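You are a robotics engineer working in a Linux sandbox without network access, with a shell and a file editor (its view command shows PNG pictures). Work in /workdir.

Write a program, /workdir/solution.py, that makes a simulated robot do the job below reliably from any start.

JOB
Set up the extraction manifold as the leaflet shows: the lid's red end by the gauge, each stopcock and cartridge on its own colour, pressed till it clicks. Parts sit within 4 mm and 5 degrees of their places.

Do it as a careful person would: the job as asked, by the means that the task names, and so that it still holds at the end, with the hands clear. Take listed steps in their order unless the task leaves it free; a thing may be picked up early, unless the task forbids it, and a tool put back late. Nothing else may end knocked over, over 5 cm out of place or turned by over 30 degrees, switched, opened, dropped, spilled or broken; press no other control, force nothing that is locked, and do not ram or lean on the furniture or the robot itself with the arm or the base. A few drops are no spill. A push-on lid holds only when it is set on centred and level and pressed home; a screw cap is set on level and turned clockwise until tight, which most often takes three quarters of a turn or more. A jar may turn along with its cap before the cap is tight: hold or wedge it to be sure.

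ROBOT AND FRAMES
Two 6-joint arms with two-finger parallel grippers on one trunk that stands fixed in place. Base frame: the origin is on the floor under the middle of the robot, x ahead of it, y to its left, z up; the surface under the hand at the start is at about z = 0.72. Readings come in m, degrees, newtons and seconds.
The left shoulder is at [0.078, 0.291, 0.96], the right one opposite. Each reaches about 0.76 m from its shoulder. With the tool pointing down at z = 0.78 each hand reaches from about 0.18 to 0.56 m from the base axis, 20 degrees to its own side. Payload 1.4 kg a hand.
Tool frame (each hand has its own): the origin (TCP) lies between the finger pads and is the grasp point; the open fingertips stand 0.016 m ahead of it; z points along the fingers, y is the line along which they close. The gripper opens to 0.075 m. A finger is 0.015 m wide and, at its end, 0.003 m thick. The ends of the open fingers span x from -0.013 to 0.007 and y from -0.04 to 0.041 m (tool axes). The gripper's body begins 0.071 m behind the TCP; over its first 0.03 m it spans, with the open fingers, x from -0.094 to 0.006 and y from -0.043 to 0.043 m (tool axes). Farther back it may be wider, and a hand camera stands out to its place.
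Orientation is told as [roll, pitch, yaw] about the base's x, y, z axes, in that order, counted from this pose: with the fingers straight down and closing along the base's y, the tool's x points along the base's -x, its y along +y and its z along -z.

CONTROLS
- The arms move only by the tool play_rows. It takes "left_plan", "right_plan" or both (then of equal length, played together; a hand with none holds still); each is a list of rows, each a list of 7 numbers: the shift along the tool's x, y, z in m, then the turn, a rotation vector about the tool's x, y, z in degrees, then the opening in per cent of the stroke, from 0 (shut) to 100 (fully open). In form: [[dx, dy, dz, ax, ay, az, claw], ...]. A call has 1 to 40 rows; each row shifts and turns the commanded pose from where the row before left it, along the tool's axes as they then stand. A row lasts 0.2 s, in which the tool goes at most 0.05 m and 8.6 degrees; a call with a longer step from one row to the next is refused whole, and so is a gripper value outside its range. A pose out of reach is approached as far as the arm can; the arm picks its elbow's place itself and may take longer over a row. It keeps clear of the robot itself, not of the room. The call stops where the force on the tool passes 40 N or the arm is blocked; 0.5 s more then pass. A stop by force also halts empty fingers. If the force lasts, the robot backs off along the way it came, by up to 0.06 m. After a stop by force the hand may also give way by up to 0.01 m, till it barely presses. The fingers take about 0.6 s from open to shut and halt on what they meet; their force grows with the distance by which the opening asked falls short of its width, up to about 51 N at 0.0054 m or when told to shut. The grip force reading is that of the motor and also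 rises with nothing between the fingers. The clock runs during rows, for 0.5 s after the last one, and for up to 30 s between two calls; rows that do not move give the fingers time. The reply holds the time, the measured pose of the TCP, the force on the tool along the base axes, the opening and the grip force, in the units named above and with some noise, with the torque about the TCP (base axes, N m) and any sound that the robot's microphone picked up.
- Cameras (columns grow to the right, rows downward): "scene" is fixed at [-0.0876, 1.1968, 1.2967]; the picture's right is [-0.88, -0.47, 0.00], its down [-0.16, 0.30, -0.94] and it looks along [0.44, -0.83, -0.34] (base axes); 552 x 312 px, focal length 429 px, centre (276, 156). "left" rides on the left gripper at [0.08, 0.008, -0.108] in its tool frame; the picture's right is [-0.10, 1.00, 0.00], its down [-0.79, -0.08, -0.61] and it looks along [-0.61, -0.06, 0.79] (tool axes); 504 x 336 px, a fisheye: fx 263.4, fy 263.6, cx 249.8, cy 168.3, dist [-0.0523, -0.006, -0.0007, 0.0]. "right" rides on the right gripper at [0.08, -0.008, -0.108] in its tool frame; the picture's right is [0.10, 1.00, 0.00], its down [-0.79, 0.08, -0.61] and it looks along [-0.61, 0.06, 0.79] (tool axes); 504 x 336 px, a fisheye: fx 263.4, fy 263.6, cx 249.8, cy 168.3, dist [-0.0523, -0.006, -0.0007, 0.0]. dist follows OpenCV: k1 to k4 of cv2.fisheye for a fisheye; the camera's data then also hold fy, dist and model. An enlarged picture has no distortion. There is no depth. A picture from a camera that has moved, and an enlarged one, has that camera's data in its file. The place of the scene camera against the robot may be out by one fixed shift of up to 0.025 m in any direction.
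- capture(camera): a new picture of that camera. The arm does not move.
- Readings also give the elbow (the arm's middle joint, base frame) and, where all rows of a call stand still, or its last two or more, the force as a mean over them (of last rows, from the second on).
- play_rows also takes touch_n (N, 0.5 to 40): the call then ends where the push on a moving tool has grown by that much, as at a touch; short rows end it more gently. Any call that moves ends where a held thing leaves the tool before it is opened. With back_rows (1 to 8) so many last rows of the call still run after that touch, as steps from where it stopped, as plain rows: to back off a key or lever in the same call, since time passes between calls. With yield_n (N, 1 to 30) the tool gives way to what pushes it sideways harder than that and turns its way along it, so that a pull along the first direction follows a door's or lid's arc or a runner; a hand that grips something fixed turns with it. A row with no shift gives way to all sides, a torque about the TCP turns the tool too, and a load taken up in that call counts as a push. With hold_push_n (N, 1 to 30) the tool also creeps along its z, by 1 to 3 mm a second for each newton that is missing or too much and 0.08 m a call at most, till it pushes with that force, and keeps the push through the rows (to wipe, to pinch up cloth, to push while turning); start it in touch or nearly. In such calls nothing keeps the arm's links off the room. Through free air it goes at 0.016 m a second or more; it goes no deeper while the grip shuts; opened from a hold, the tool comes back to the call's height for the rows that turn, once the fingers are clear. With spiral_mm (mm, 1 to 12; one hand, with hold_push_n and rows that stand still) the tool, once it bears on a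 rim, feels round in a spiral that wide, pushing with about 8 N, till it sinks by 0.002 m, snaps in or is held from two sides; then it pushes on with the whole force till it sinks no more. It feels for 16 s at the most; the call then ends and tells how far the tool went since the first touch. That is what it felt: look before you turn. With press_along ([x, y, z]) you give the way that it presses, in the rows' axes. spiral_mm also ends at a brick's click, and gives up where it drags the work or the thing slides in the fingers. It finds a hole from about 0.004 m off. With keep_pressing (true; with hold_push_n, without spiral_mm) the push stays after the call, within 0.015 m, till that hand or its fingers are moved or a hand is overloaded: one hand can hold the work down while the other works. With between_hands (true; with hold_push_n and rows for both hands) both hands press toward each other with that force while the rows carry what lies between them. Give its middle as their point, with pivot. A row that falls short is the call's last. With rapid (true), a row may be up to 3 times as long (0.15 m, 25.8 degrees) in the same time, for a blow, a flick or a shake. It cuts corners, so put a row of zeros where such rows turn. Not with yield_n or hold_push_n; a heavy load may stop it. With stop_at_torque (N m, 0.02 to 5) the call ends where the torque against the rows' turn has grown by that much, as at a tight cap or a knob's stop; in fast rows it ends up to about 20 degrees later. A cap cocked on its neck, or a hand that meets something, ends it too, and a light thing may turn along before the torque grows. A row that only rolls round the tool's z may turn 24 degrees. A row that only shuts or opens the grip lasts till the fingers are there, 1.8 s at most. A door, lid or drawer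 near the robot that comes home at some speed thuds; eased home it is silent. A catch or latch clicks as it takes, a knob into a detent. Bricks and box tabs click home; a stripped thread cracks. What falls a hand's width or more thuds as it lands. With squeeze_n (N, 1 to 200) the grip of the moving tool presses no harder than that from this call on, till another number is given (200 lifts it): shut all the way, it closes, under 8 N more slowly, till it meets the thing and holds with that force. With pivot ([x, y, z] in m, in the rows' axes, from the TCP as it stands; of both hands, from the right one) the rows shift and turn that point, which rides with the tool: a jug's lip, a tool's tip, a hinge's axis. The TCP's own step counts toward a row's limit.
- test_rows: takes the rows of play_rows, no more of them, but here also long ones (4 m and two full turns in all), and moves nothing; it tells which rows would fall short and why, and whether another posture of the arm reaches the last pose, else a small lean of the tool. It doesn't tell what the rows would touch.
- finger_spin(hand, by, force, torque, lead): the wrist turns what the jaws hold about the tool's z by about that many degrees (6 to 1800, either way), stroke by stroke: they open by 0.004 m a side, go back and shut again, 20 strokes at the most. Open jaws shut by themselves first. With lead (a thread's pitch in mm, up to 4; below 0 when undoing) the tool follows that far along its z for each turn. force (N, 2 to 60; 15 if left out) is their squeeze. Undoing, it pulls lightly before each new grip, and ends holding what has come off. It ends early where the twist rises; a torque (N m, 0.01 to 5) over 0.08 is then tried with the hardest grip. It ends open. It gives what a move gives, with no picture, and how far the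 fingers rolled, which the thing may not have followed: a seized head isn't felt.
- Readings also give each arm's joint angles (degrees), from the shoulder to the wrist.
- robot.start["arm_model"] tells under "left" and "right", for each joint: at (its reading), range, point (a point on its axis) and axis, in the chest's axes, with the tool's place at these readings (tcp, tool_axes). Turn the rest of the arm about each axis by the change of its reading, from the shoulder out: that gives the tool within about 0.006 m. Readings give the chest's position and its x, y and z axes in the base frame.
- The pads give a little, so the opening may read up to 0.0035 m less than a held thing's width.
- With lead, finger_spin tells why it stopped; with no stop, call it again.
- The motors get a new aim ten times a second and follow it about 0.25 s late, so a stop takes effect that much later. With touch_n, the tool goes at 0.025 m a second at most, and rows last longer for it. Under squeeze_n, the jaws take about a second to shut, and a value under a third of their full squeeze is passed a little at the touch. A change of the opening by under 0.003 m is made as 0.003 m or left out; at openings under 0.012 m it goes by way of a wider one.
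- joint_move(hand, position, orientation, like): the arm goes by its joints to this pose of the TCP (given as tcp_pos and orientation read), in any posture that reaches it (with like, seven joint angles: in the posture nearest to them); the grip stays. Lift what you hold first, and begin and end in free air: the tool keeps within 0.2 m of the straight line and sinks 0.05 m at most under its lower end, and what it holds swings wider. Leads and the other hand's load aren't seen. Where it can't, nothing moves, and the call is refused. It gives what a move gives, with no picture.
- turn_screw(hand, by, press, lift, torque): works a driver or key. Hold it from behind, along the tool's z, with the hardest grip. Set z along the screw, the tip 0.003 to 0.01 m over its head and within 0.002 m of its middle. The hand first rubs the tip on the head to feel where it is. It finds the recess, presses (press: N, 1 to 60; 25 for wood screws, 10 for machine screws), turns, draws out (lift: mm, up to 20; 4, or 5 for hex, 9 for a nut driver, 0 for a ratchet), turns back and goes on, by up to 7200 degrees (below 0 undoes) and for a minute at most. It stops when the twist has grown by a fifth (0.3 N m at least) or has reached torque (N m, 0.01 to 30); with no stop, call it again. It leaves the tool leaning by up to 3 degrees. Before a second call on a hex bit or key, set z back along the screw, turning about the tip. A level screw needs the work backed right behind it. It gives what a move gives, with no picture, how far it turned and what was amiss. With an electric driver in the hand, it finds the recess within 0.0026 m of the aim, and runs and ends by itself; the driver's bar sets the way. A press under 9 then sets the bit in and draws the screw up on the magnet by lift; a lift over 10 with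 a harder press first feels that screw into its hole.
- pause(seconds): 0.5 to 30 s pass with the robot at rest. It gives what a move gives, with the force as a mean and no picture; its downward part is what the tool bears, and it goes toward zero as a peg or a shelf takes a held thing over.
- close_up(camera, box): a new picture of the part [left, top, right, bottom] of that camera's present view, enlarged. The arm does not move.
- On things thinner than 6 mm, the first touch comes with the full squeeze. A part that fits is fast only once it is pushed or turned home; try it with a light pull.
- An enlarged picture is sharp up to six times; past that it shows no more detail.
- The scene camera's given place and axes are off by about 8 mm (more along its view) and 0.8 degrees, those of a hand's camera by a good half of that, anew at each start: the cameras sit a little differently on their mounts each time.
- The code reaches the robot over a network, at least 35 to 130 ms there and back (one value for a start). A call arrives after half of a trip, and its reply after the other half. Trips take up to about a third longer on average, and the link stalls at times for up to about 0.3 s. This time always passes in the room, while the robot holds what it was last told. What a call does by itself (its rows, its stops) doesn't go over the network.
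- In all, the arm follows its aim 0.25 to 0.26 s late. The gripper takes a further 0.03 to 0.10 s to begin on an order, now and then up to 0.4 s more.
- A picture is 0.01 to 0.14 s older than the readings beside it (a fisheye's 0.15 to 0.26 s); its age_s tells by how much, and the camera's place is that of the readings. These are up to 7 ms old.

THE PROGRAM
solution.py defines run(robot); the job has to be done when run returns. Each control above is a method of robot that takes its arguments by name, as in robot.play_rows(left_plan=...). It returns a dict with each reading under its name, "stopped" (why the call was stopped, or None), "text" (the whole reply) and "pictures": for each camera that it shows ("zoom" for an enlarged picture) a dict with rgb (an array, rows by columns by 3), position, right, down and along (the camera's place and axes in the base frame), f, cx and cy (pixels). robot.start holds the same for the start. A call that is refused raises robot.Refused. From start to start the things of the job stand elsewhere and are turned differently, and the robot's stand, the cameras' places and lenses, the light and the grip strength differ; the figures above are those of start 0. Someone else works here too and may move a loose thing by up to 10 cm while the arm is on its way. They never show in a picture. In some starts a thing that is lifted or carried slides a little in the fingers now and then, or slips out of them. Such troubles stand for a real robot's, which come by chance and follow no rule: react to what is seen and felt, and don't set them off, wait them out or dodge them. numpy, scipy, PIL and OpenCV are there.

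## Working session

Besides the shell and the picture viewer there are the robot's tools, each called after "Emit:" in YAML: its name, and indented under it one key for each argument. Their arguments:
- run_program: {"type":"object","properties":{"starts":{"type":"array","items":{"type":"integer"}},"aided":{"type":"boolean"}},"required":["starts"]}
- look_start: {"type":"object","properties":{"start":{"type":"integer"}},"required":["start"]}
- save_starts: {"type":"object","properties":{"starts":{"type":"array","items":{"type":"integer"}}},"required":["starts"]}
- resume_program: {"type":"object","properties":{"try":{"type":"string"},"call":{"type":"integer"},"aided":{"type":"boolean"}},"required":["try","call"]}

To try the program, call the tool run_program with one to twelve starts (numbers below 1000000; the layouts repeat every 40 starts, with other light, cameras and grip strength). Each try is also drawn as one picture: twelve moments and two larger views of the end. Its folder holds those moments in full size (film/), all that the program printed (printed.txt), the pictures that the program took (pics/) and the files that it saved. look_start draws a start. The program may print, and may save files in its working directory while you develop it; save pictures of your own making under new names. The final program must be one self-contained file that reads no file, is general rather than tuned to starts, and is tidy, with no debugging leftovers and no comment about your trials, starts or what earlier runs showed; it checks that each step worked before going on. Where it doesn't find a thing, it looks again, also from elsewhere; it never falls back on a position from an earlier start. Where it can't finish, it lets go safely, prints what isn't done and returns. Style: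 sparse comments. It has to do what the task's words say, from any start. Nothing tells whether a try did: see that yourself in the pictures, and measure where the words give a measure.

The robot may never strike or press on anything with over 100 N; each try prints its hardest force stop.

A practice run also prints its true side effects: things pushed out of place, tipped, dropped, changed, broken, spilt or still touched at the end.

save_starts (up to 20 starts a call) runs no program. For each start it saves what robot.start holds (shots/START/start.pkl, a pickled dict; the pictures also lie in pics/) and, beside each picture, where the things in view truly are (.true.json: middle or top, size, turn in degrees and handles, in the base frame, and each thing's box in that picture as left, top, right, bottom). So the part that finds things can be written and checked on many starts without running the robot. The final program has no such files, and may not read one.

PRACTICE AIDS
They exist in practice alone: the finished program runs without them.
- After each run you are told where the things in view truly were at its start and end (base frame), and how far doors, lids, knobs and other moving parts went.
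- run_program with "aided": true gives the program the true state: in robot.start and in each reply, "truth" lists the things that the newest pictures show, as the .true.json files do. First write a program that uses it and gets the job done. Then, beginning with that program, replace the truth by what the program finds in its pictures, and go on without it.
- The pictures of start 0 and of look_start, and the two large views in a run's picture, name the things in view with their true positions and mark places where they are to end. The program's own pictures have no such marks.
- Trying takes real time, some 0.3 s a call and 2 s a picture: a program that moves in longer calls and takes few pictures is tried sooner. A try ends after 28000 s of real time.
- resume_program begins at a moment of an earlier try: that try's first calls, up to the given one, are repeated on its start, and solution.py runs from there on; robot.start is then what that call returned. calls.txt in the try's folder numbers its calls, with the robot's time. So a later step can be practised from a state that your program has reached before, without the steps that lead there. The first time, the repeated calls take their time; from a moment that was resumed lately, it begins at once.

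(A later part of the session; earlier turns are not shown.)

```bash
cd /workdir && cat src/10_base.py src/20_arm.py
```

```text
"""Sets up the extraction manifold: carrier, vials, lid, stopcocks, cartridges."""
import math
import os
from contextlib import suppress
from copy import copy
from dataclasses import dataclass, field, replace
from functools import cache, cached_property
from itertools import combinations, product

os.environ.setdefault("OPENBLAS_NUM_THREADS", "1")

import cv2
import numpy as np
from numpy.linalg import inv

cv2.setNumThreads(1)

DEG = math.pi / 180
EX, EY, EZ = np.eye(3)
TABLE = 0.72
SIDES = {"left": 1, "right": -1}


class Failed(Exception):
    """A step did not work out."""


class Stuck(Failed):
    """There is no point in trying the step again just now."""


# ---------------------------------------------------------------- geometry

def norm(v):
    return np.sqrt((np.asarray(v) ** 2).sum(-1))


def unit(v):
    return np.asarray(v) / (norm(v)[..., None] + 1e-12)


def cross(a, b):
    a, b = np.asarray(a), np.asarray(b)
    return np.stack([a[..., 1] * b[..., 2] - a[..., 2] * b[..., 1],
                     a[..., 2] * b[..., 0] - a[..., 0] * b[..., 2],
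                     a[..., 0] * b[..., 1] - a[..., 1] * b[..., 0]], -1)


def skew(v):
    return cross(np.eye(3), np.asarray(v)[..., None, :])


def wrap(angle):
    return (angle + math.pi) % (2 * math.pi) - math.pi


def turn(axis, angle):
    """Rotation about axis 0, 1 or 2; the angle may be an array."""
    i, j = (axis + 1) % 3, (axis + 2) % 3
    R = np.zeros(np.shape(angle) + (3, 3))
    R[..., axis, axis] = 1
    R[..., i, i] = R[..., j, j] = np.cos(angle)
    R[..., j, i] = np.sin(angle)
    R[..., i, j] = -R[..., j, i]
    return R


def rot(vector):
    K, angle = skew(vector), norm(vector)[..., None, None] / math.pi
    return np.eye(3) + np.sinc(angle) * K + np.sinc(angle / 2) ** 2 / 2 * K @ K


def rotvec(R):
    v = np.array([R[2, 1] - R[1, 2], R[0, 2] - R[2, 0], R[1, 0] - R[0, 1]]) / 2
    sine, cosine = norm(v), (np.trace(R) - 1) / 2
    if sine < 1e-4 and cosine < 0:
        return cv2.Rodrigues(np.ascontiguousarray(R))[0].ravel()
    return v * (math.atan2(sine, cosine) / (sine + 1e-15))


def pose(R=None, p=(0, 0, 0)):
    R, p = np.eye(3) if R is None else R, np.asarray(p, float)
    T = np.zeros(np.broadcast_shapes(R.shape[:-2], p.shape[:-1]) + (4, 4))
    T[..., :3, :3], T[..., :3, 3], T[..., 3, 3] = R, p, 1
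    return T


def flat(x, y, z, yaw):
    return pose(turn(2, yaw), (x, y, z))


def apply(T, points):
    return np.asarray(points) @ T[:3, :3].T + T[:3, 3]


def shifted(T, shift):
    return pose(T[..., :3, :3], T[..., :3, 3] + shift)


def turned(T, vector, about):
    R = rot(vector)
    return pose(R @ T[:3, :3], about + R @ (T[:3, 3] - about))


def motion(twist, about):
    """The rigid motion with this shift of a point and this turn round it."""
    R = rot(twist[..., 3:])
    return pose(R, about + twist[..., :3] - R @ about)


def twist_of(change, about):
    return np.r_[apply(change, about) - about, rotvec(change[:3, :3])]


def yaw_of(T):
    return math.atan2(T[1, 0], T[0, 0])


def spin_between(a, b):
    """How far pose b is turned from pose a about its own z."""
    return yaw_of(a[:3, :3].T @ b[:3, :3])


def heading(angle):
    return np.array([math.cos(angle), math.sin(angle), 0.0])


def frame_along(z, x_hint):
    z = unit(z)
    x = unit(x_hint - z * (z @ x_hint))
    return np.stack([x, cross(z, x), z], 1)


# -------------------------------------------------------------- kinematics

DOWN = np.diag([-1.0, 1.0, -1.0])
WRIST_TO_TCP = np.array([0.044, 0.0, 0.16626])
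UPPER_ARM, FOREARM, WRIST_LINK = 0.26412, (-0.0601, 0.24503), 0.07422
LOW = np.array([-148, -88, 2, -88, 2, -118]) * DEG
HIGH = np.array([173, 118, 175, 88, 178, 118]) * DEG
STIFFNESS = np.array([80, 80, 80, 10, 10, 10.0])
# A finger's outline in the tool's x and z, with its thickness there.
FINGER = [(0.0055, 0.016, 0.002), (-0.009, 0.016, 0.002), (0.006, -0.012, 0.0065), (-0.032, -0.012, 0.0065),
          (0.006, -0.052, 0.022), (-0.064, -0.052, 0.022)]
LINK_MASS = np.array([1.4, 1.0, 0.45, 0.4, 0.7])


def shoulder(side):
    return np.array([0.06, 0.3 * SIDES[side], 0.96])


def chain(side, q):
    """Joint origins, joint axes and tool pose; q may be a stack of postures."""
    s, q = SIDES[side], np.asarray(q)
    R1 = turn(2, -s * q[..., 0])
    R2, R3, R4 = (R1 @ turn(1, q[..., 1:k].sum(-1)) for k in (2, 3, 4))
    R6 = R4 @ turn(0, -s * (q[..., 4] - math.pi / 2)) @ turn(2, -s * q[..., 5])
    p1 = shoulder(side) + 0 * R1[..., 0]
    p2 = p1 + 0.0199 * R1[..., 0]
    p3 = p2 + UPPER_ARM * R2[..., 2]
    p4 = p3 + FOREARM[0] * R3[..., 0] + FOREARM[1] * R3[..., 2]
    p5 = p4 + WRIST_LINK * R4[..., 2]
    origins = np.stack([p1, p2, p3, p4, p5, p5], -2)
    axes = np.stack([-s * R1[..., 2], R1[..., 1], R1[..., 1], R1[..., 1],
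                     -s * R4[..., 0], -s * R6[..., 2]], -2)
    return origins, axes, pose(R6, p5 + R6 @ WRIST_TO_TCP)


def fk(side, q):
    return chain(side, q)[2]


def ik(side, T):
    """Joint angles for tool poses, and their slack (rad) to limits and singular postures."""
    s, R = SIDES[side], T[..., :3, :3]
    w = T[..., :3, 3] - R @ WRIST_TO_TCP - shoulder(side)
    azimuth = np.arctan2(w[..., 1], w[..., 0])
    L = turn(2, -azimuth) @ R
    lean = -np.arcsin(np.clip(L[..., 1, 2], -1, 1))
    pitch = np.arctan2(L[..., 0, 2], L[..., 2, 2]) % (2 * math.pi)
    M = turn(0, -lean) @ turn(1, -pitch) @ L
    r = np.hypot(w[..., 0], w[..., 1]) - 0.0199 - WRIST_LINK * np.sin(pitch)
    z = w[..., 2] - WRIST_LINK * np.cos(pitch)
    fore = math.hypot(*FOREARM)
    c = (r * r + z * z - UPPER_ARM ** 2 - fore ** 2) / (2 * UPPER_ARM * fore)
    bend = np.arccos(np.clip(c, -1, 1))
    q2 = np.arctan2(r, z) - np.arctan2(fore * np.sin(bend), UPPER_ARM + fore * np.cos(bend))
    q3 = bend + math.atan2(-FOREARM[0], FOREARM[1])
    q = np.stack([-s * azimuth, q2, q3, pitch - q2 - q3, math.pi / 2 - s * lean,
                  -s * np.arctan2(M[..., 1, 0], M[..., 0, 0])], -1)
    slack = np.minimum(np.minimum(q - LOW, HIGH - q).min(-1), 72 * DEG - abs(lean))
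    return q, np.minimum(slack, (bend - 12 * DEG) / 2 - np.maximum(c - 1, 0))


def jacobian(side, q, point=(0, 0, 0)):
    """Rows: velocity of a point given in the tool frame, then angular velocity."""
    origins, axes, T = chain(side, q)
    point = T[..., :3, 3] + T[..., :3, :3] @ point
    return np.swapaxes(np.concatenate([cross(axes, point[..., None, :] - origins), axes], -1), -1, -2)


def gravity_torque(side, q):
    origins, axes, T = chain(side, q)
    wrist, ahead = origins[..., 4, :], T[..., :3, 2]
    centres = np.stack([(origins[..., k, :] + origins[..., k + 1, :]) / 2 for k in (1, 2, 3)]
                       + [wrist + 0.02 * ahead, wrist + 0.075 * ahead + 0.005 * T[..., :3, 0]], -2)
    borne = LINK_MASS * (np.arange(1, 6) >= np.arange(6)[:, None])
    lever = borne @ centres - borne.sum(1)[:, None] * origins
    return (cross(lever, -9.81 * EZ) * axes).sum(-1)


# ------------------------------------------------------------------ the arms

SAG = np.array([0, 0.05, 0.07, 0.2, 0.3, 0]) * DEG
LASH = np.array([0.12, 0.05, 0.03, 0.07, 0.1, 0.16]) * DEG
LOADED_LASH = np.array([0, 0.04, 0.0, 0.13, 0.08, 0.07]) * DEG
DRAG = np.array([0.3, 0.3, 0.4, 0.55, 0.72, 0.52]) * DEG
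DRAG_PER_NM = np.array([0, 0.11, 0.11, 0.45, 0.3, 0]) * DEG
# How far a nudge of each joint tends to go wrong: going on, and turning back.
SCATTER = np.array([[0.06, 0.2, 0.2, 0.06, 0.06, 0.07], [0.2, 0.35, 0.35, 0.14, 0.14, 0.15]]) * DEG
NUDGES = [list(joints) for count in range(1, 6) for joints in combinations((0, 2, 3, 4, 5), count)]
STROKE = 0.075
LEAN = turned(np.eye(4), (0, -1.1 * DEG, 0), np.array([0.28, 0, TABLE]))


def read_pose(reply, side):
    roll, pitch, yaw = np.array(reply[side + "_orientation"]) * DEG
    return pose(turn(2, yaw) @ turn(1, pitch) @ turn(0, roll) @ DOWN, reply[side + "_tcp_pos"])


class Arm:
    """One soft arm. Callers deal in true poses; offsets, sag and friction are made up for here."""

    def __init__(self, robot, side):
        self.robot, self.side = robot, side
        self.offset, self.base, self.bias = np.zeros(6), LEAN, np.zeros(3)
        self.claw, self.way = 100.0, np.zeros(6)
        self.held, self.grasp, self.width, self.weight, self.clicked = None, np.eye(4), 0.0, 0.0, False
        # Lag of each joint behind its command: (drag + drag per N m * load) * way + bias.
        self.lag = np.stack([DRAG, DRAG_PER_NM, np.zeros(6)], 1)
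        self.lag_cov = np.array([np.diag([0.25 * DEG, 0.3 * k + 1e-6, 0.3 * DEG]) ** 2 for k in DRAG_PER_NM])
        self.read(robot.start)
        self.other, self.adrift = None, True
        self.aim, self.aim_pose = self.motor, read_pose(robot.start, side)
        picture = robot.start["pictures"][side]
        self.mount = inv(read_pose(robot.start, side)) @ picture_pose(picture)
        self.lens, self.cast = Lens(picture), np.ones(3, np.float32)

    # -- where it is

    def read(self, reply):
        self.reply, side = reply, self.side
        q = np.array(reply[side + "_joint angles"])[[0, 1, 3, 4, 5, 6]] * DEG
        J = jacobian(side, q)[:3]
        miss = np.array(reply[side + "_tcp_pos"]) - fk(side, q)[:3, 3]
        self.motor = q + J.T @ np.linalg.solve(J @ J.T + 0.05 * np.eye(3), miss)
        self.gap = reply[side + "_finger_gap"]
        self.clicked |= "snap" in reply["text"] or "click" in reply["text"]
        self.correct(0)

    def correct(self, shift):
        """Takes note that hereabouts the tool is off by this much."""
        self.base, self.bias = shifted(self.base, shift), self.bias + shift
        if self.held:
            self.held.pose = self.tool @ inv(self.grasp)

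    def anchor(self):
        """At the start and after a stop the command isn't known exactly, so it is set anew."""
        self.aim = self.motor + self.lead(self.motor, 0 * self.way)
        self.aim_pose = fk(self.side, self.aim)
        R = self.aim_pose[:3, :3] @ DOWN
        angles = np.arctan2((R[2, 1], -R[2, 0], R[1, 0]), (R[2, 2], norm(R[:2, 0]), R[0, 0])) / DEG
        with suppress(self.robot.Refused):
            self.read(self.robot.joint_move(hand=self.side, position=self.aim_pose[:3, 3].tolist(), orientation=angles.tolist(),
                                            like=list(self.reply[self.side + "_joint angles"])))
            self.adrift = bool(self.reply["stopped"])
        note("anchored", self.side, not self.adrift, (self.aim - self.motor) / DEG)

    def wind(self, q, way):
        """How far the links stand from the motors."""
        torque = gravity_torque(self.side, q)
        return self.offset + SAG * torque + LOADED_LASH * np.tanh(torque / 0.05) - LASH * way

    @property
    def q(self):
        return self.motor + self.wind(self.motor, self.way)

    @property
    def tool(self):
        return self.fk(self.q)

    def fk(self, q):
        return self.base @ fk(self.side, q)

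    def ik(self, T):
        return ik(self.side, inv(self.base) @ T)

    def jacobian(self, q, point):
        return np.kron(np.eye(2), self.base[:3, :3]) @ jacobian(self.side, q, point)

    # -- what it holds

    def hold(self, thing, place):
        self.held, thing.pose, self.grasp = thing, place, inv(place) @ self.tool

    @property
    def tip(self):
        """The held thing's lower end in the tool frame."""
        return inv(self.grasp)[:3, 3]

    @property
    def emptied(self):
        return self.claw == 0 and self.gap < max(self.width - 0.005, 0.0012)

    def tool_for(self, station, height):
        return shifted(station.pose, height * EZ) @ self.grasp

    def set_gap(self, gap):
        self.claw = float(np.clip(100 * gap / STROKE, 0, 100))

    def grip(self, gap, rows):
        self.set_gap(gap)
        self.send([self.aim] * rows)

    # -- friction

    def _lag_terms(self, q, way):
        load = abs(gravity_torque(self.side, q))
        return np.stack([way, way * load, np.ones_like(load)], -1)

    def lead(self, q, way):
        """How far the command must lie beyond the motors to move them this way."""
        borne = self.weight * self.jacobian(q, self.tip)[..., 2, :] / STIFFNESS if self.weight else 0
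        return (self._lag_terms(q, way) * self.lag).sum(-1) + borne

    def command(self, q, way):
        return q - self.wind(q, way) + self.lead(q, way)

    @property
    def stray(self):
        """How the present lag differs from the expected one."""
        return self.aim - self.motor - self.lead(self.motor, self.way)

    def learn(self, before):
        moved = (self.motor - before) * self.way > 0.3 * DEG
        terms, miss = self._lag_terms(self.motor, self.way), self.stray
        for j in np.flatnonzero(moved & (abs(miss) < 1.2 * DEG) & (not self.weight)):
            self.lag_cov[j][2, 2] += (0.03 * DEG) ** 2
            spread = self.lag_cov[j] @ terms[j]
            gain = spread / (terms[j] @ spread + (0.2 * DEG) ** 2)
            self.lag[j] += gain * miss[j]
            self.lag_cov[j] -= np.outer(gain, spread)

    def aims_for(self, path):
        """Commands that make the links follow these joint angles; joints that needn't move are eased."""
        path, ways = np.array(path), []
        here, way = self.q, self.way.copy()
        for k, q in enumerate(path):
            soon = path[min(k + 2, len(path) - 1)] - here
            way = np.where(abs(soon) > 0.1 * DEG, np.sign(soon), way)
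            here = np.where((q - here) * way > 0, q, here)
            ways.append(way)
        still = (abs(path - self.q) <= 0.1 * DEG).all(0)
        slack = self.motor + self.lead(self.motor, 0 * way)
        eased = slack + np.clip((self.aim - slack) / 2, -DRAG, DRAG)
        self.way = way
        return np.where(still, eased, self.command(path, np.array(ways)))

    # -- moving

    def rows(self, aims):
        """Rows of play_rows that lead through these commanded joint angles."""
        rows, ahead = [], [np.clip(aim, LOW + [0, 0, 14 * DEG, 0, 0, 0], HIGH) for aim in aims]
        while ahead:
            T = fk(self.side, ahead[0])
            step = inv(self.aim_pose) @ T
            shift, spin = step[:3, 3], rotvec(step[:3, :3]) / DEG
            if norm(shift) > 0.049 or norm(spin) > 8.5:
                ahead.insert(0, (self.aim + ahead[0]) / 2)
            else:
                rows.append([*shift.tolist(), *spin.tolist(), self.claw])
                self.aim, self.aim_pose = ahead.pop(0), T
        return rows

    def send(self, aims):
        note_aims(self, aims)
        if abs(np.diff([self.aim, *aims], axis=0)).max() > 30 * DEG:
            raise Failed("a pose is out of the arm's reach")
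        return play({self: self.rows(aims)})

    def follow(self, path, free=True):
        before = self.motor
        stopped = self.send(self.aims_for([*path, path[-1]]))
        if free and not stopped:
            self.learn(before)
        return stopped

    def joint_path(self, goal, start, pace):
        T = fk(self.side, np.linspace(start, goal, 9))
        steps = inv(T[:-1]) @ T[1:]
        need = max(norm(steps[:, :3, 3]).max() / 0.04, max(norm(rotvec(s[:3, :3])) for s in steps) / (7 * DEG))
        return list(np.linspace(start, goal, int(8 * need / pace) + 2)[1:])

    def glide(self, goal, step=0.01, free=True):
        """Moves the tool along a straight line."""
        start = self.tool
        twist = twist_of(goal @ inv(start), start[:3, 3])
        count = int(max(norm(twist[:3]) / step, norm(twist[3:]) / (4 * DEG))) + 1
        poses = motion(np.linspace(0, 1, count + 1)[1:, None] * twist, start[:3, 3]) @ start
        return self.follow(self.ik(poses)[0], free)

    def rise(self, height, step=0.008, free=False):
        return self.glide(shifted(self.tool, height * EZ), step, free)

    def swung(self, q, point, height):
        """The posture in which the shoulder alone has brought a point of the tool to this height."""
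        q = q.copy()
        for _ in range(3):
            q[1] += (height - apply(self.fk(q), point)[2]) / self.jacobian(q, point)[2, 1]
        return q

    def above(self, goal, point, height):
        return self.swung(self.ik(goal)[0], point, apply(goal, point)[2] + height)

    def dip(self, point, height):
        """Moves the shoulder alone, so that the tool keeps to a known arc however the joint sticks."""
        count = int(abs(apply(self.tool, point)[2] - height) / 0.005) + 1
        return self.follow(np.linspace(self.q, self.swung(self.q, point, height), count + 1)[1:], False)

    def settle(self, point, height):
        for _ in range(2):
            if abs(apply(self.tool, point)[2] - height) > 0.0012:
                self.nudge(self.swung(self.q, point, height) - self.q)

    def take_aim(self, goal, point, within, turn_within, tries=5):
        """Nudges as few joints as will do, till a dip would bring a point of the tool to its place in the goal.

        Returns how far the point has been moved."""
        start = apply(self.tool, point)
        scale = np.r_[within, within, 0.006, np.ones(3) * turn_within]
        for tried in range(tries + 1):
            q = self.swung(self.q, point, apply(goal, point)[2])
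            T, J = self.fk(q), self.jacobian(q, point)
            miss = twist_of(goal @ inv(T), apply(T, point)) / scale
            effect = (J - np.outer(J[:, 1] * (1, 1, 0, 1, 1, 1), J[2] / J[2, 1])) / scale[:, None]
            least, change = miss @ miss, np.zeros(6)
            if norm((miss * scale)[:3]) > 0.04 or norm((miss * scale)[3:]) > 25 * DEG:
                raise Failed("the hand is far from its aim")
            if tried == tries or norm(miss[:2]) < 1 and norm(miss[3:]) < 1.5:
                break
            for joints in NUDGES:
                step = np.zeros(6)
                step[joints] = np.linalg.lstsq(effect[:, joints], miss, rcond=None)[0]
                scatter = np.where(step * self.way > 0, *SCATTER) * (step != 0) * norm(effect.T)
                cost = norm(effect @ step - miss) ** 2 + scatter @ scatter * (0.3 if tried < 2 else 1)
                if cost < least and abs(step).max() < 12 * DEG:
                    least, change = cost, step
            if not change.any():
                break
            note_nudge(self, miss * scale, change)
            self.nudge(change)
        note("aimed", tried, 1000 * (miss * scale)[:2], (miss * scale)[3:] / DEG)
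        return norm(apply(self.tool, point) - start)

    def nudge(self, change):
        way = np.where(change == 0, self.way, np.sign(change))
        spare = np.where(way == self.way, np.clip(self.stray * way, -0.1 * DEG, 0.5 * DEG), 0) * way
        aim = np.where(change == 0, self.aim, self.command(self.q + change, way) + spare)
        self.way = way
        self.send([aim] * 2)

    def press(self, goal, push, at, rows=3):
        """Makes for a pose, with a push at a point of the tool that grows over the rows."""
        q = self.ik(goal)[0]
        self.way = np.where(abs(q - self.q) > 0.1 * DEG, np.sign(q - self.q), self.way)
        aim = self.command(q, self.way) + push @ self.jacobian(q, at)[:3] / STIFFNESS
        return self.send([*np.linspace(self.aim, aim, rows + 1)[1:], aim])

    def urge(self, way, length, most):
        """Steps the fingertips along this way, pushing as hard as that takes up to the most; returns how far they got."""
        start, gone, push, risen = self.tool, 0.0, 0.0, 0.0
        for _ in range(16):
            if gone < length and push <= most:
                self.press(shifted(start, (gone + 0.005) * way - risen * EZ), push * (way - 0.25 * EZ), PADS, 2)
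                moved = apply(self.tool, PADS) - apply(start, PADS)
                note("urged", push, 1000 * moved @ way, 1000 * moved[2])
                push = push + 1.5 if moved @ way < gone + 0.002 else max(push - 1.5, 0)
                gone, risen = moved @ way, np.clip(risen + 0.7 * moved[2], -0.004, 0.008)
        return gone


def play(plans):
    """Plays the rows of one or both arms; tells why they were stopped, if they were."""
    one, length = next(iter(plans)), max(len(rows) for rows in plans.values())
    for first in range(0, length, 40):
        count = min(40, length - first)
        reply = one.robot.play_rows(**{arm.side + "_plan": (rows[first:] + [[0] * 6 + [arm.claw]] * count)[:count]
                                       for arm, rows in plans.items()})
        for arm in one, one.other:
            arm.read(reply)
            arm.adrift |= bool(reply["stopped"]) or f"{arm.side} hand out of reach" in reply["text"]
        note_reply(reply, plans)
        for arm in one, one.other:
            if arm.adrift and (reply["stopped"] or first + count == length):
                arm.anchor()
        for arm in plans:
            if arm.held and arm.emptied:
                raise Failed(f"the {arm.held.kind} left the fingers")
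        if reply["stopped"]:
            return reply["stopped"]
    return None
```

```bash
cd /workdir && cat src/70_bench.py src/72_eyes.py
```

```text
# ---------------------------------------------------------------- what the robot knows of the bench

SURVEY = np.array([
    (57, 48, 48, 80, 122, 31), (50, 20, 100, 45, 115, -10), (57, -10, 141, 19, 134, -69), (45, 25, 96, 60, 130, -107),
    (23, 18, 92, 54, 99, -104), (5, 0, 100, 72, 88, -15), (-29, -25, 145, 39, 60, 106), (-28, 6, 116, 37, 61, 108),
    (-41, 19, 99, 55, 55, 70), (-50, 0, 105, 68, 70, 0)]) * DEG
PARKED = np.array([-50, -22, 112, 75, 90, 0]) * DEG
PARTS = ("stopcock", "cartridge")


class Bench:
    def __init__(self, robot):
        self.robot = robot
        self.arms = [Arm(robot, side) for side in SIDES]
        self.arms[0].other, self.arms[1].other = self.arms[::-1]
        self.things, self.posts, self.marks, self.outline = [], [], np.zeros((0, 3)), None

    def the(self, kind, colour=UNKNOWN):
        return next((t for t in self.things if t.kind == kind and t.colour == colour), None)

    def others(self, *these):
        return [t for t in self.things if t not in these and not t.lost]

    def space(self, *without, arm=None):
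        """All that is in the way but these things; given an arm, the other arm too."""
        other = arm_solids(arm.other, arm.other.q) if arm else []
        return Space([BODY] + [t.hull for t in self.others(*without)] + self.posts + other, self.outline)

    def stack(self, thing):
        """The thing and all that rests on it."""
        return [thing] + [u for t in self.things if t.host is thing for u in self.stack(t)]

    def relocate(self, thing, place):
        change = place @ inv(thing.pose)
        for t in self.stack(thing):
            t.pose = change @ t.pose

    # -- pictures

    def view(self, picture, arm):
        other = arm.other
        centres, radii = arm_spheres(other, other.q[None], other.gap)
        return View(picture, arm, (centres[0], radii + 0.001))

    def picture(self, arm):
        return self.view(self.robot.capture(camera=arm.side)["pictures"][arm.side], arm)

    def zoom(self, arm, points, margin):
        """An enlarged picture of these points and a margin round them."""
        local = apply(inv(arm.tool @ arm.mount), points)
        pixels = arm.lens.project(local)
        low, high = pixels.min(0), pixels.max(0)
        size = max((high - low).max() + 2 * margin * arm.lens.f[0] / norm(local).mean(), 84)
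        if size > 260:
            return self.picture(arm)
        corner = np.clip((low + high - size) / 2, 0, arm.lens.size - size - 1)
        box = [int(v) for v in (*corner, *(corner + size))]
        return self.view(self.robot.close_up(camera=arm.side, box=box)["pictures"]["zoom"], arm)

    # -- the first look round

    def survey(self):
        views = [View(self.robot.start["pictures"][arm.side], arm) for arm in self.arms]
        for arm in self.arms:
            arm.anchor()
        for goals in zip(SURVEY, SURVEY[::-1]):
            before = [arm.motor for arm in self.arms]
            play({arm: arm.rows(arm.aims_for(arm.joint_path(q, arm.q, 1) + [q] * 2)) for arm, q in zip(self.arms, goals)})
            for arm, motor in zip(self.arms, before):
                arm.learn(motor)
                views.append(self.picture(arm))
        self.interpret(views)

    def interpret(self, views):
        marks = calibrate(self.arms, views)
        for arm in self.arms:
            arm.cast = bench_cast([v for v in views if v.arm is arm])
        overhead = Overhead(views, BENCH)
        for kind in SIGNS:
            found = find_big(kind, overhead, self.things)
            if found and found.quality > 0.3:
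                self.things.append(found.thing)
        for colour in range(6):
            fits = find_lying(PARTS, colour, overhead, self.things)
            for kind in PARTS:
                if self.the(kind + " rack"):
                    fits += find_standing(kind, colour, overhead, self.the(kind + " rack"), self.things)
                found = best([f for f in fits if f.thing.kind == kind and f.thing.centre[0] < 0.7])
                if found and found.quality > 0.35:
                    self.things.append(found.thing)
        if not self.things:
            raise Failed("nothing was found on the bench")
        self.level(views, marks)
        self.outline = cv2.convexHull(np.float32([t.corners[:, :2] for t in self.things]).reshape(-1, 2))[:, 0]
        self.count_vials()
        self.marks = marks[(marks > (0.24, -0.9, TABLE + 0.012)).all(1) & (marks < (0.95, 0.9, 1.05)).all(1)]
        self.fence()

    def count_vials(self):
        rack = self.the("vial rack")
        if rack and not rack.lost and not self.the("vial"):
            self.things += [Thing("vial", rack.pose @ flat(x, 0, SEAT["vial"], 0), UNKNOWN, rack, SUNK["vial"]) for x in row(0.04)]

    def fence(self):
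        """Landmarks that belong to none of the job's things are kept away from."""
        self.posts = []
        self.marks = self.marks[self.space().clearance(self.marks[:, None], np.zeros(1), 0.03) > 0.025]
        self.posts = posts_under(self.marks)

    def level(self, views, marks):
        """Turns the robot's frame so that what rests on the bench rests at its height."""
        feet = [t.at() for t in self.things if t.kind in SIGNS]
        for part in (t for t in self.things if t.axis[2] < 0.5):
            loose = spread_matrix((0.005, 0.01, 0.01), (0.3, 0.01, 0.6), frame_along(part.axis, EZ))
            part.pose = fit([part], loose, best_views(part, views, 8), self.others(part), 0.003).thing.pose
            feet += [part.at(LYING[part.kind][0]) - LYING[part.kind][1] * EZ] * 2
        middle = np.array([0.45, 0, TABLE])
        feet = np.array(feet).reshape(-1, 3) - middle
        X = np.c_[feet[:, :2], np.ones(len(feet))]
        by_x, by_y, height = np.linalg.solve(X.T @ X + np.diag([0.01, 0.01, 0.1]), X.T @ feet[:, 2])
        change = shifted(turned(np.eye(4), (-by_y, by_x, 0), middle), -height * EZ)
        marks[:] = apply(change, marks)
        for arm in self.arms:
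            arm.base = change @ arm.base
        for thing in self.things:
            thing.pose = rested(replace(thing, pose=change @ thing.pose))


def rested(thing):
    """The nearest pose in which the thing rests on the bench or stands in its rack."""
    if thing.kind in LYING and thing.axis[2] < 0.7:
        x, y, _ = thing.at(LYING[thing.kind][0])
        roll = yaw_of(frame_along(thing.axis, EZ).T @ thing.pose[:3, :3])
        return laid(thing.kind, thing.colour, x, y, math.atan2(thing.axis[1], thing.axis[0]), roll, TABLE).pose
    return flat(*thing.centre[:2], TABLE + SEAT.get(thing.kind, 0), yaw_of(thing.pose))
# ---------------------------------------------------------------- moving the arms, and looking again

GOOD = {"tank": 0.24, "carrier": 0.42, "lid": 0.42, "vial": 0.31, "stopcock": 0.28, "cartridge": 0.34,
        "vial rack": 0.3, "stopcock rack": 0.3, "cartridge rack": 0.3}
LOOKOUTS = np.array([(x, y, TABLE) for x in (0.35, 0.57) for y in (-0.46, -0.22, 0.02, 0.26, 0.5)])
RETREATS = PARKED + np.outer((75, 50, 25, 0), (DEG, 0, 0, 0, 0, 0))


class Barred(Failed):
    """No way was found for the arm, and it has not moved."""


class Missing(Failed):
    def __init__(self, thing):
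        super().__init__(f"the {thing} is not where it was")
        thing.lost = True


def resting(thing):
    """How well the pose of a thing at rest is known, as seen from a hand."""
    spin = 0.3 if thing.kind == "stopcock" else 0.01
    if thing.kind not in LYING:
        return spread_matrix((0.004, 0.004, 0.003), (0.007, 0.007, 0.02))
    if thing.upright:
        return spread_matrix((0.004, 0.004, 0.003), (0.025, 0.025, spin))
    return spread_matrix((0.003, 0.006, 0.006), (0.2, 0.015, spin), frame_along(thing.axis, EZ))


def in_hand(arm):
    """A held thing lies midway between the pads, and may have slid or swung along them."""
    if arm.held.kind in LYING:
        prior = spread_matrix((0.003, 0.0006, 0.003), (0.02, 0.08, 0.02), arm.tool[:3, :3])
    else:
        prior = spread_matrix((0.003, 0.001, 0.003), (0.06, 0.08, 0.02), arm.held.pose[:3, :3])
    if arm.held.kind == "stopcock":
        spin = np.outer(*[np.r_[0, 0, 0, arm.held.axis]] * 2)
        prior = (np.eye(6) - spin) @ prior @ (np.eye(6) - spin) + spin / 0.2 ** 2
    lever = np.eye(6)
    lever[:3, 3:] = -skew(apply(arm.tool, PADS) - arm.held.centre)
    return lever.T @ prior @ lever


def wedged(carrier, tank, end):
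    """The carrier with one end down in the tank and the other on its rim."""
    return Thing(carrier.kind, tank.pose @ pose(turn(1, -end * 27 * DEG), (end * 0.016, 0, 0.064)))


def trusted(found):
    return found.quality > GOOD[found.thing.kind] + 3 / (found.count + 10)


def fit_pair(groups, priors, views, others, anchor):
    """Fits two groups of things in the views of one or both hands; the anchor group ties the cameras together."""
    def place(k, seen_in):
        found = pinpoint(groups[k], priors[k], seen_in, others + groups[1 - k])
        if trusted(found):
            groups[k] = [t.moved(found.thing.pose @ inv(groups[k][0].pose)) for t in groups[k]]

    groups, views = list(groups), list(views)
    place(anchor, views[-1:])
    if len(views) > 1:
        seen = locate(groups[anchor], spread_matrix(0.004, 0.01), views[:1], others + groups[1 - anchor])
        views[0] = views[0].moved(inv(seen.change))
    place(1 - anchor, views)
    return fit_all(groups, priors + [LOOSE, FIXED][-len(views):], views, others, 0.002)


class Eyes(Bench):
    def go(self, arm, goal, gap=None):
        around = self.space(arm.held, arm=arm), max(arm.gap, gap or 0), load_of(arm)
        hubs = RETREATS[around[0].clearance(*arm_spheres(arm, RETREATS, *around[1:]), 0.03) > 0.025]
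        for stops in [arm.q, goal], *([arm.q, hub, goal] for hub in hubs):
            legs = [clear_path(arm, a, b, *around) for a, b in zip(stops, stops[1:])]
            if all(legs):
                break
        else:
            raise Barred("no free way for the arm")
        path = [arm.q]
        for q in sum(legs, []):
            if span(path[-1], q) > 0:
                path += arm.joint_path(q, path[-1], 0.8 if arm.weight else 1.1) + [q]
        note("travel", arm.side, len(path), goal / DEG)
        aims, before = arm.aims_for(path[1:] + [goal]), arm.motor
        rows = arm.rows(aims[:len(aims) // 2])
        if gap and not arm.held:
            arm.set_gap(gap)
        if play({arm: rows + arm.rows(aims[len(aims) // 2:])}):
            raise Failed("the arm was stopped on its way")
        if span(arm.q, goal) > 0.06 and abs(arm.stray).max() < 2.2 * DEG:
            raise Failed("the arm fell short")
        if abs(arm.stray).max() > 2.2 * DEG:
            arm.anchor()
            arm.follow([goal], False)
        else:
            arm.learn(before)
        note("arrived", (arm.q - goal) / DEG)

    def travel(self, arm, goal, gap=None):
        """Takes the arm through free air to these joint angles; the other arm makes way."""
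        other = arm.other
        sweep = arm_spheres(arm, np.linspace(arm.q, goal, 12), max(arm.gap, gap or 0), load_of(arm))
        clear = (q for q in [other.q, *RETREATS] if Space(arm_solids(other, q)).clearance(*sweep, 0.04).min() > 0.028)
        aside = next(clear, PARKED)
        if span(other.q, aside) > 0.03:
            self.go(other, aside)
        self.go(arm, goal, gap)

    def withdraw(self, arm):
        """Lifts the hand straight up till it is clear of everything."""
        heights = np.arange(0, 0.15, 0.01)
        q, slack = reachable(arm, shifted(arm.tool, heights[:, None] * EZ))
        spheres = arm_spheres(arm, q, arm.gap, load_of(arm))
        tight = (self.space(arm.held).clearance(*spheres) < 0.008) | (headroom(*spheres) < 0.04)
        if tight[0]:
            arm.rise(heights[tight & (slack > -3 * DEG)].max(initial=0) + 0.01)

    def watch(self, arms, point, worth):
        """Takes one of these hands to the worthiest place from which its camera sees the point."""
        choices = []
        for arm in arms:
            other, camera = arm.other, arm.tool @ arm.mount
            q, eyes = vantages(arm, point)
            if unit(apply(inv(camera), point)) @ (0, -0.3, 0.95) > 0.95:
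                q, eyes = np.r_[q, [arm.q]], np.r_[eyes, [camera[:3, 3]]]
            score = worth(eyes - point) - 0.3 * span(q, arm.q) + 0.15 * (span(q, arm.q) == 0)
            centres, radii = arm_spheres(other, other.q[None], other.gap)
            for spot in point + np.outer((0, 0.012), EZ):
                score -= 0.7 * (self.space(other.held).solids.cast(spot, unit(eyes - spot))[0] < norm(eyes - spot))
            order = np.argsort(-score)
            order = order[in_sight(eyes[order], point, centres[0], radii + 0.003)][:600]
            score[order] -= 0.4 * ~in_sight(eyes[order], point + 0.012 * EZ, centres[0], radii + 0.001)
            order = order[np.argsort(-score[order])][:300]
            if len(order):
                spheres = arm_spheres(arm, q[order], arm.gap if arm.held else STROKE, load_of(arm))
                room = self.space(arm.held, arm=arm).clearance(*spheres, 0.04)
                choices += [(score[k], arm, q[k]) for k in order[(room > 0.03) & (headroom(*spheres) > 0.12)][:48:8]]
        for score, arm, q in sorted(choices, key=lambda choice: -choice[0]):
            note("watch", arm.side, score)
            with suppress(Barred):
                if span(q, arm.q) > 0:
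                    (self.go if arm.other.held else self.travel)(arm, q, STROKE)
                return arm
        return None

    # -- measuring

    def forget_corrections(self):
        for arm in self.arms:
            arm.correct(-arm.bias)

    def adopt(self, thing, place, arms):
        """Takes over a measured pose. A small shift is put down to the arms; returns their correction."""
        shift = replace(thing, pose=place).centre - thing.centre
        excess = shift * (1, 1, 0) * max(1 - 0.004 / (norm(shift[:2]) + 1e-9), 0)
        self.relocate(thing, shifted(place, -shift))
        self.relocate(thing.root, shifted(thing.root.pose, excess))
        for arm in arms:
            arm.correct(excess - shift)
        return pose(None, excess - shift)

    def spot(self, arm, thing, earlier=()):
        """Checks a resting thing's pose from where the hand is."""
        views = [*earlier, self.zoom(arm, thing.corners, 0.015)]
        found = pinpoint([thing], resting(thing), views, self.others(thing))
        note_fit("spot", [thing], [found], self.others(thing))
        if not trusted(found):
            raise Missing(thing)
        return views[-1].moved(self.adopt(thing, found.thing.pose, [arm]))

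    def spot_lid(self, arm, lid):
        """Finds how the loose lid lies on the tank: level, or with either side dropped in."""
        views, others = [self.zoom(arm, lid.corners, 0.015)], self.others(lid)
        level = flat(*lid.at()[:2], lid.host.at(0.1135)[2], yaw_of(lid.pose))
        prior = spread_matrix((0.005, 0.005, 0.005), (0.025, 0.025, 0.015), level[:3, :3])
        found = best([locate([replace(lid, pose=level @ pose(turn(0, roll * DEG)))], prior, views, others) for roll in (0, -5, 5)])
        note_fit("lid", [lid], [found], others)
        if not trusted(found):
            raise Missing(lid)
        lid.pose = found.thing.pose

    def check_hold(self, arm):
        thing = arm.held
        found = locate([thing], in_hand(arm), [self.zoom(arm, thing.corners, 0.01)], self.others(thing))
        note_fit("hold", [thing], [found], self.others(thing))
        if trusted(found):
            arm.hold(thing, found.thing.pose)

    def sight(self, arm, helper, thing, station):
        """Measures a thing and its station's host in the same pictures, and returns the thing's pose if it was seen."""
        host, points = station.host, np.r_[thing.corners, [station.mouth]]
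        groups = [[thing], [host.host, host] if host.kind == "stopcock" else [host]]
        host, others = groups[1][0], self.others(*groups[0], *groups[1])
        priors = [in_hand(arm) if arm.held else resting(thing), resting(host)]
        views = [self.zoom(a, points, 0.015) for a in (helper, arm) if a]
        tries = []
        for anchor in [0] if host.kind == "tank" else [1, 0]:
            if not tries or any(len(s) > 40 and s.mean() < 0.4 for found in tries[0] for s in found.scores):
                tries.append(fit_pair(groups, priors, views, others, anchor))
        fits = max(tries, key=lambda pair: pair[0].quality + pair[1].quality)
        note_fit("sight", [thing, host], fits, others, groups[1][1:])
        if fits[1].quality < 0.7 * GOOD[host.kind] and (host.kind != "tank" or fits[1].count > 60):
            raise Missing(host)
        if trusted(fits[0]) and arm.held:
            if station.free_turn and thing.kind in LYING:
                station.local = station.local @ flat(0, 0, 0, spin_between(thing.pose, fits[0].thing.pose))
            arm.hold(thing, fits[0].thing.pose)
        if helper:
            helper.correct(apply(fits[0].views[0].pose @ inv(views[0].pose), station.mouth) - station.mouth)
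        correction = self.adopt(host, fits[1].thing.pose, [a for a in (helper, arm) if a]) if trusted(fits[1]) else np.eye(4)
        return correction @ fits[0].thing.pose if trusted(fits[0]) else None

    # -- searching

    def search(self, thing, holes=()):
        """Looks for a lost thing: where it last was, then all over the bench. A stack is told by its top."""
        stack = self.stack(thing)
        for t in stack:
            t.lost = False
        thing = max([thing] + [t for t in stack if t.kind in SIGNS and t.fast], key=lambda t: t.centre[2])
        thing.lost, last = True, thing.centre * (1, 1, 0) + TABLE * EZ
        arms = [arm for arm in self.arms if not arm.weight]
        for arm in (arm for arm in self.arms if arm.weight):
            with suppress(Barred):
                self.travel(arm, RETREATS[1])
        for point in [last, *sorted(LOOKOUTS, key=lambda p: norm(p - last))]:
            views = []
            for angle in np.array([0, 120, 240]) * DEG:
                aside = heading(angle + math.atan2(point[1], point[0]))
                arm = self.watch(arms, point + 0.05 * aside + 0.05 * EZ, lambda way: -6 * norm(way - 0.1 * aside - 0.26 * EZ))
                if arm:
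                    views.append(self.picture(arm))
            found = views and self.recognise(thing, holes, views, point)
            note_search(thing, found, views, self.others(thing))
            if found and found.quality > GOOD[thing.kind] + 0.05:
                if thing.kind in SIGNS and thing.fast:
                    root = thing.root
                    self.relocate(root, rested(root.moved(found.thing.pose @ inv(thing.pose))))
                else:
                    self.relocate(thing, found.thing.pose)
                    thing.host, thing.depth = found.thing.host, found.thing.depth
                thing.lost = False
                self.count_vials()
                self.fence()
                return
        raise Stuck(f"the {thing} is nowhere to be seen")

    def recognise(self, thing, holes, views, point):
        """The best fit of a lost thing to views of the bench round this point."""
        def overhead(floor=TABLE):
            half = 0.25 if thing.kind in SIGNS or thing.host else 0.18
            return Overhead(views, (point[:2] - half, point[:2] + half), floor)

        def big(one, floor=TABLE):
            beside = [t for t in self.others(*self.stack(one.root)) if t.kind in SIGNS and one.kind not in WEIGHT]
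            found = find_big(one.kind, overhead(floor), beside)
            if found and one.kind not in ("lid", "tank") and found.thing.pose[:3, 0] @ one.pose[:3, 0] < 0:
                found.thing.pose = found.thing.pose @ flat(0, 0, 0, math.pi)
            return found

        def near(kind):
            return [t for t in others if t.kind == kind and norm((t.centre - point)[:2]) < 0.22]

        others, fits = self.others(*self.stack(thing)), []
        if thing.kind in WEIGHT and not thing.fast:
            inside = [0.009] * (thing.kind == "carrier")
            floors = [TABLE] + [tank.at(height)[2] for tank in near("tank") for height in [0.114] + inside]
            guesses = [found.thing for floor in floors for found in [big(thing, floor)] if found]
            guesses += [wedged(thing, tank, end) for tank in near("tank") for end in (-1, 1) if inside]
            fits = [self.lodged(guess, views) for guess in guesses]
        elif thing.kind in SIGNS:
            fits = [big(thing, thing.at()[2] if thing.fast else TABLE)]
        else:
            rack = thing.host and "rack" in thing.host.kind and big(thing.host)
            if rack and trusted(rack):
                self.relocate(thing.host, rack.thing.pose)
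            for floor in [TABLE] + [lid.at(0.015)[2] for lid in near("lid")]:
                fits += find_lying([thing.kind], thing.colour, overhead(floor), others)
        for hole in (h for h in holes if thing.kind in LYING and norm((h.mouth - point)[:2]) < 0.2):
            guess = Thing(thing.kind, hole.seat, thing.colour, hole.host, hole.depth + hole.drop)
            fits.append(pinpoint([guess], resting(guess), views, others))
        return best([f for f in fits if f and all(norm(t.centre - f.thing.centre) > 0.01 for t in others)])

    def lodged(self, guess, views):
        """A carrier or lid may rest aslant on something, and in or on the tank."""
        loose = spread_matrix((0.008, 0.008, 0.01), (0.12, 0.06, 0.04), guess.pose[:3, :3])
        found, aslant, tank = fit([guess], resting(guess), views, [], 0.002), locate([guess], loose, views, []), self.the("tank")
        found = aslant if aslant.quality > found.quality + 0.08 else found
        x, y, z = apply(inv(tank.pose), found.thing.at())
        if abs(x) < 0.12 and abs(y) < 0.05:
            found.thing.host, found.thing.depth = tank, max(EXTENT["tank"][2] - z, 0)
        return found
```

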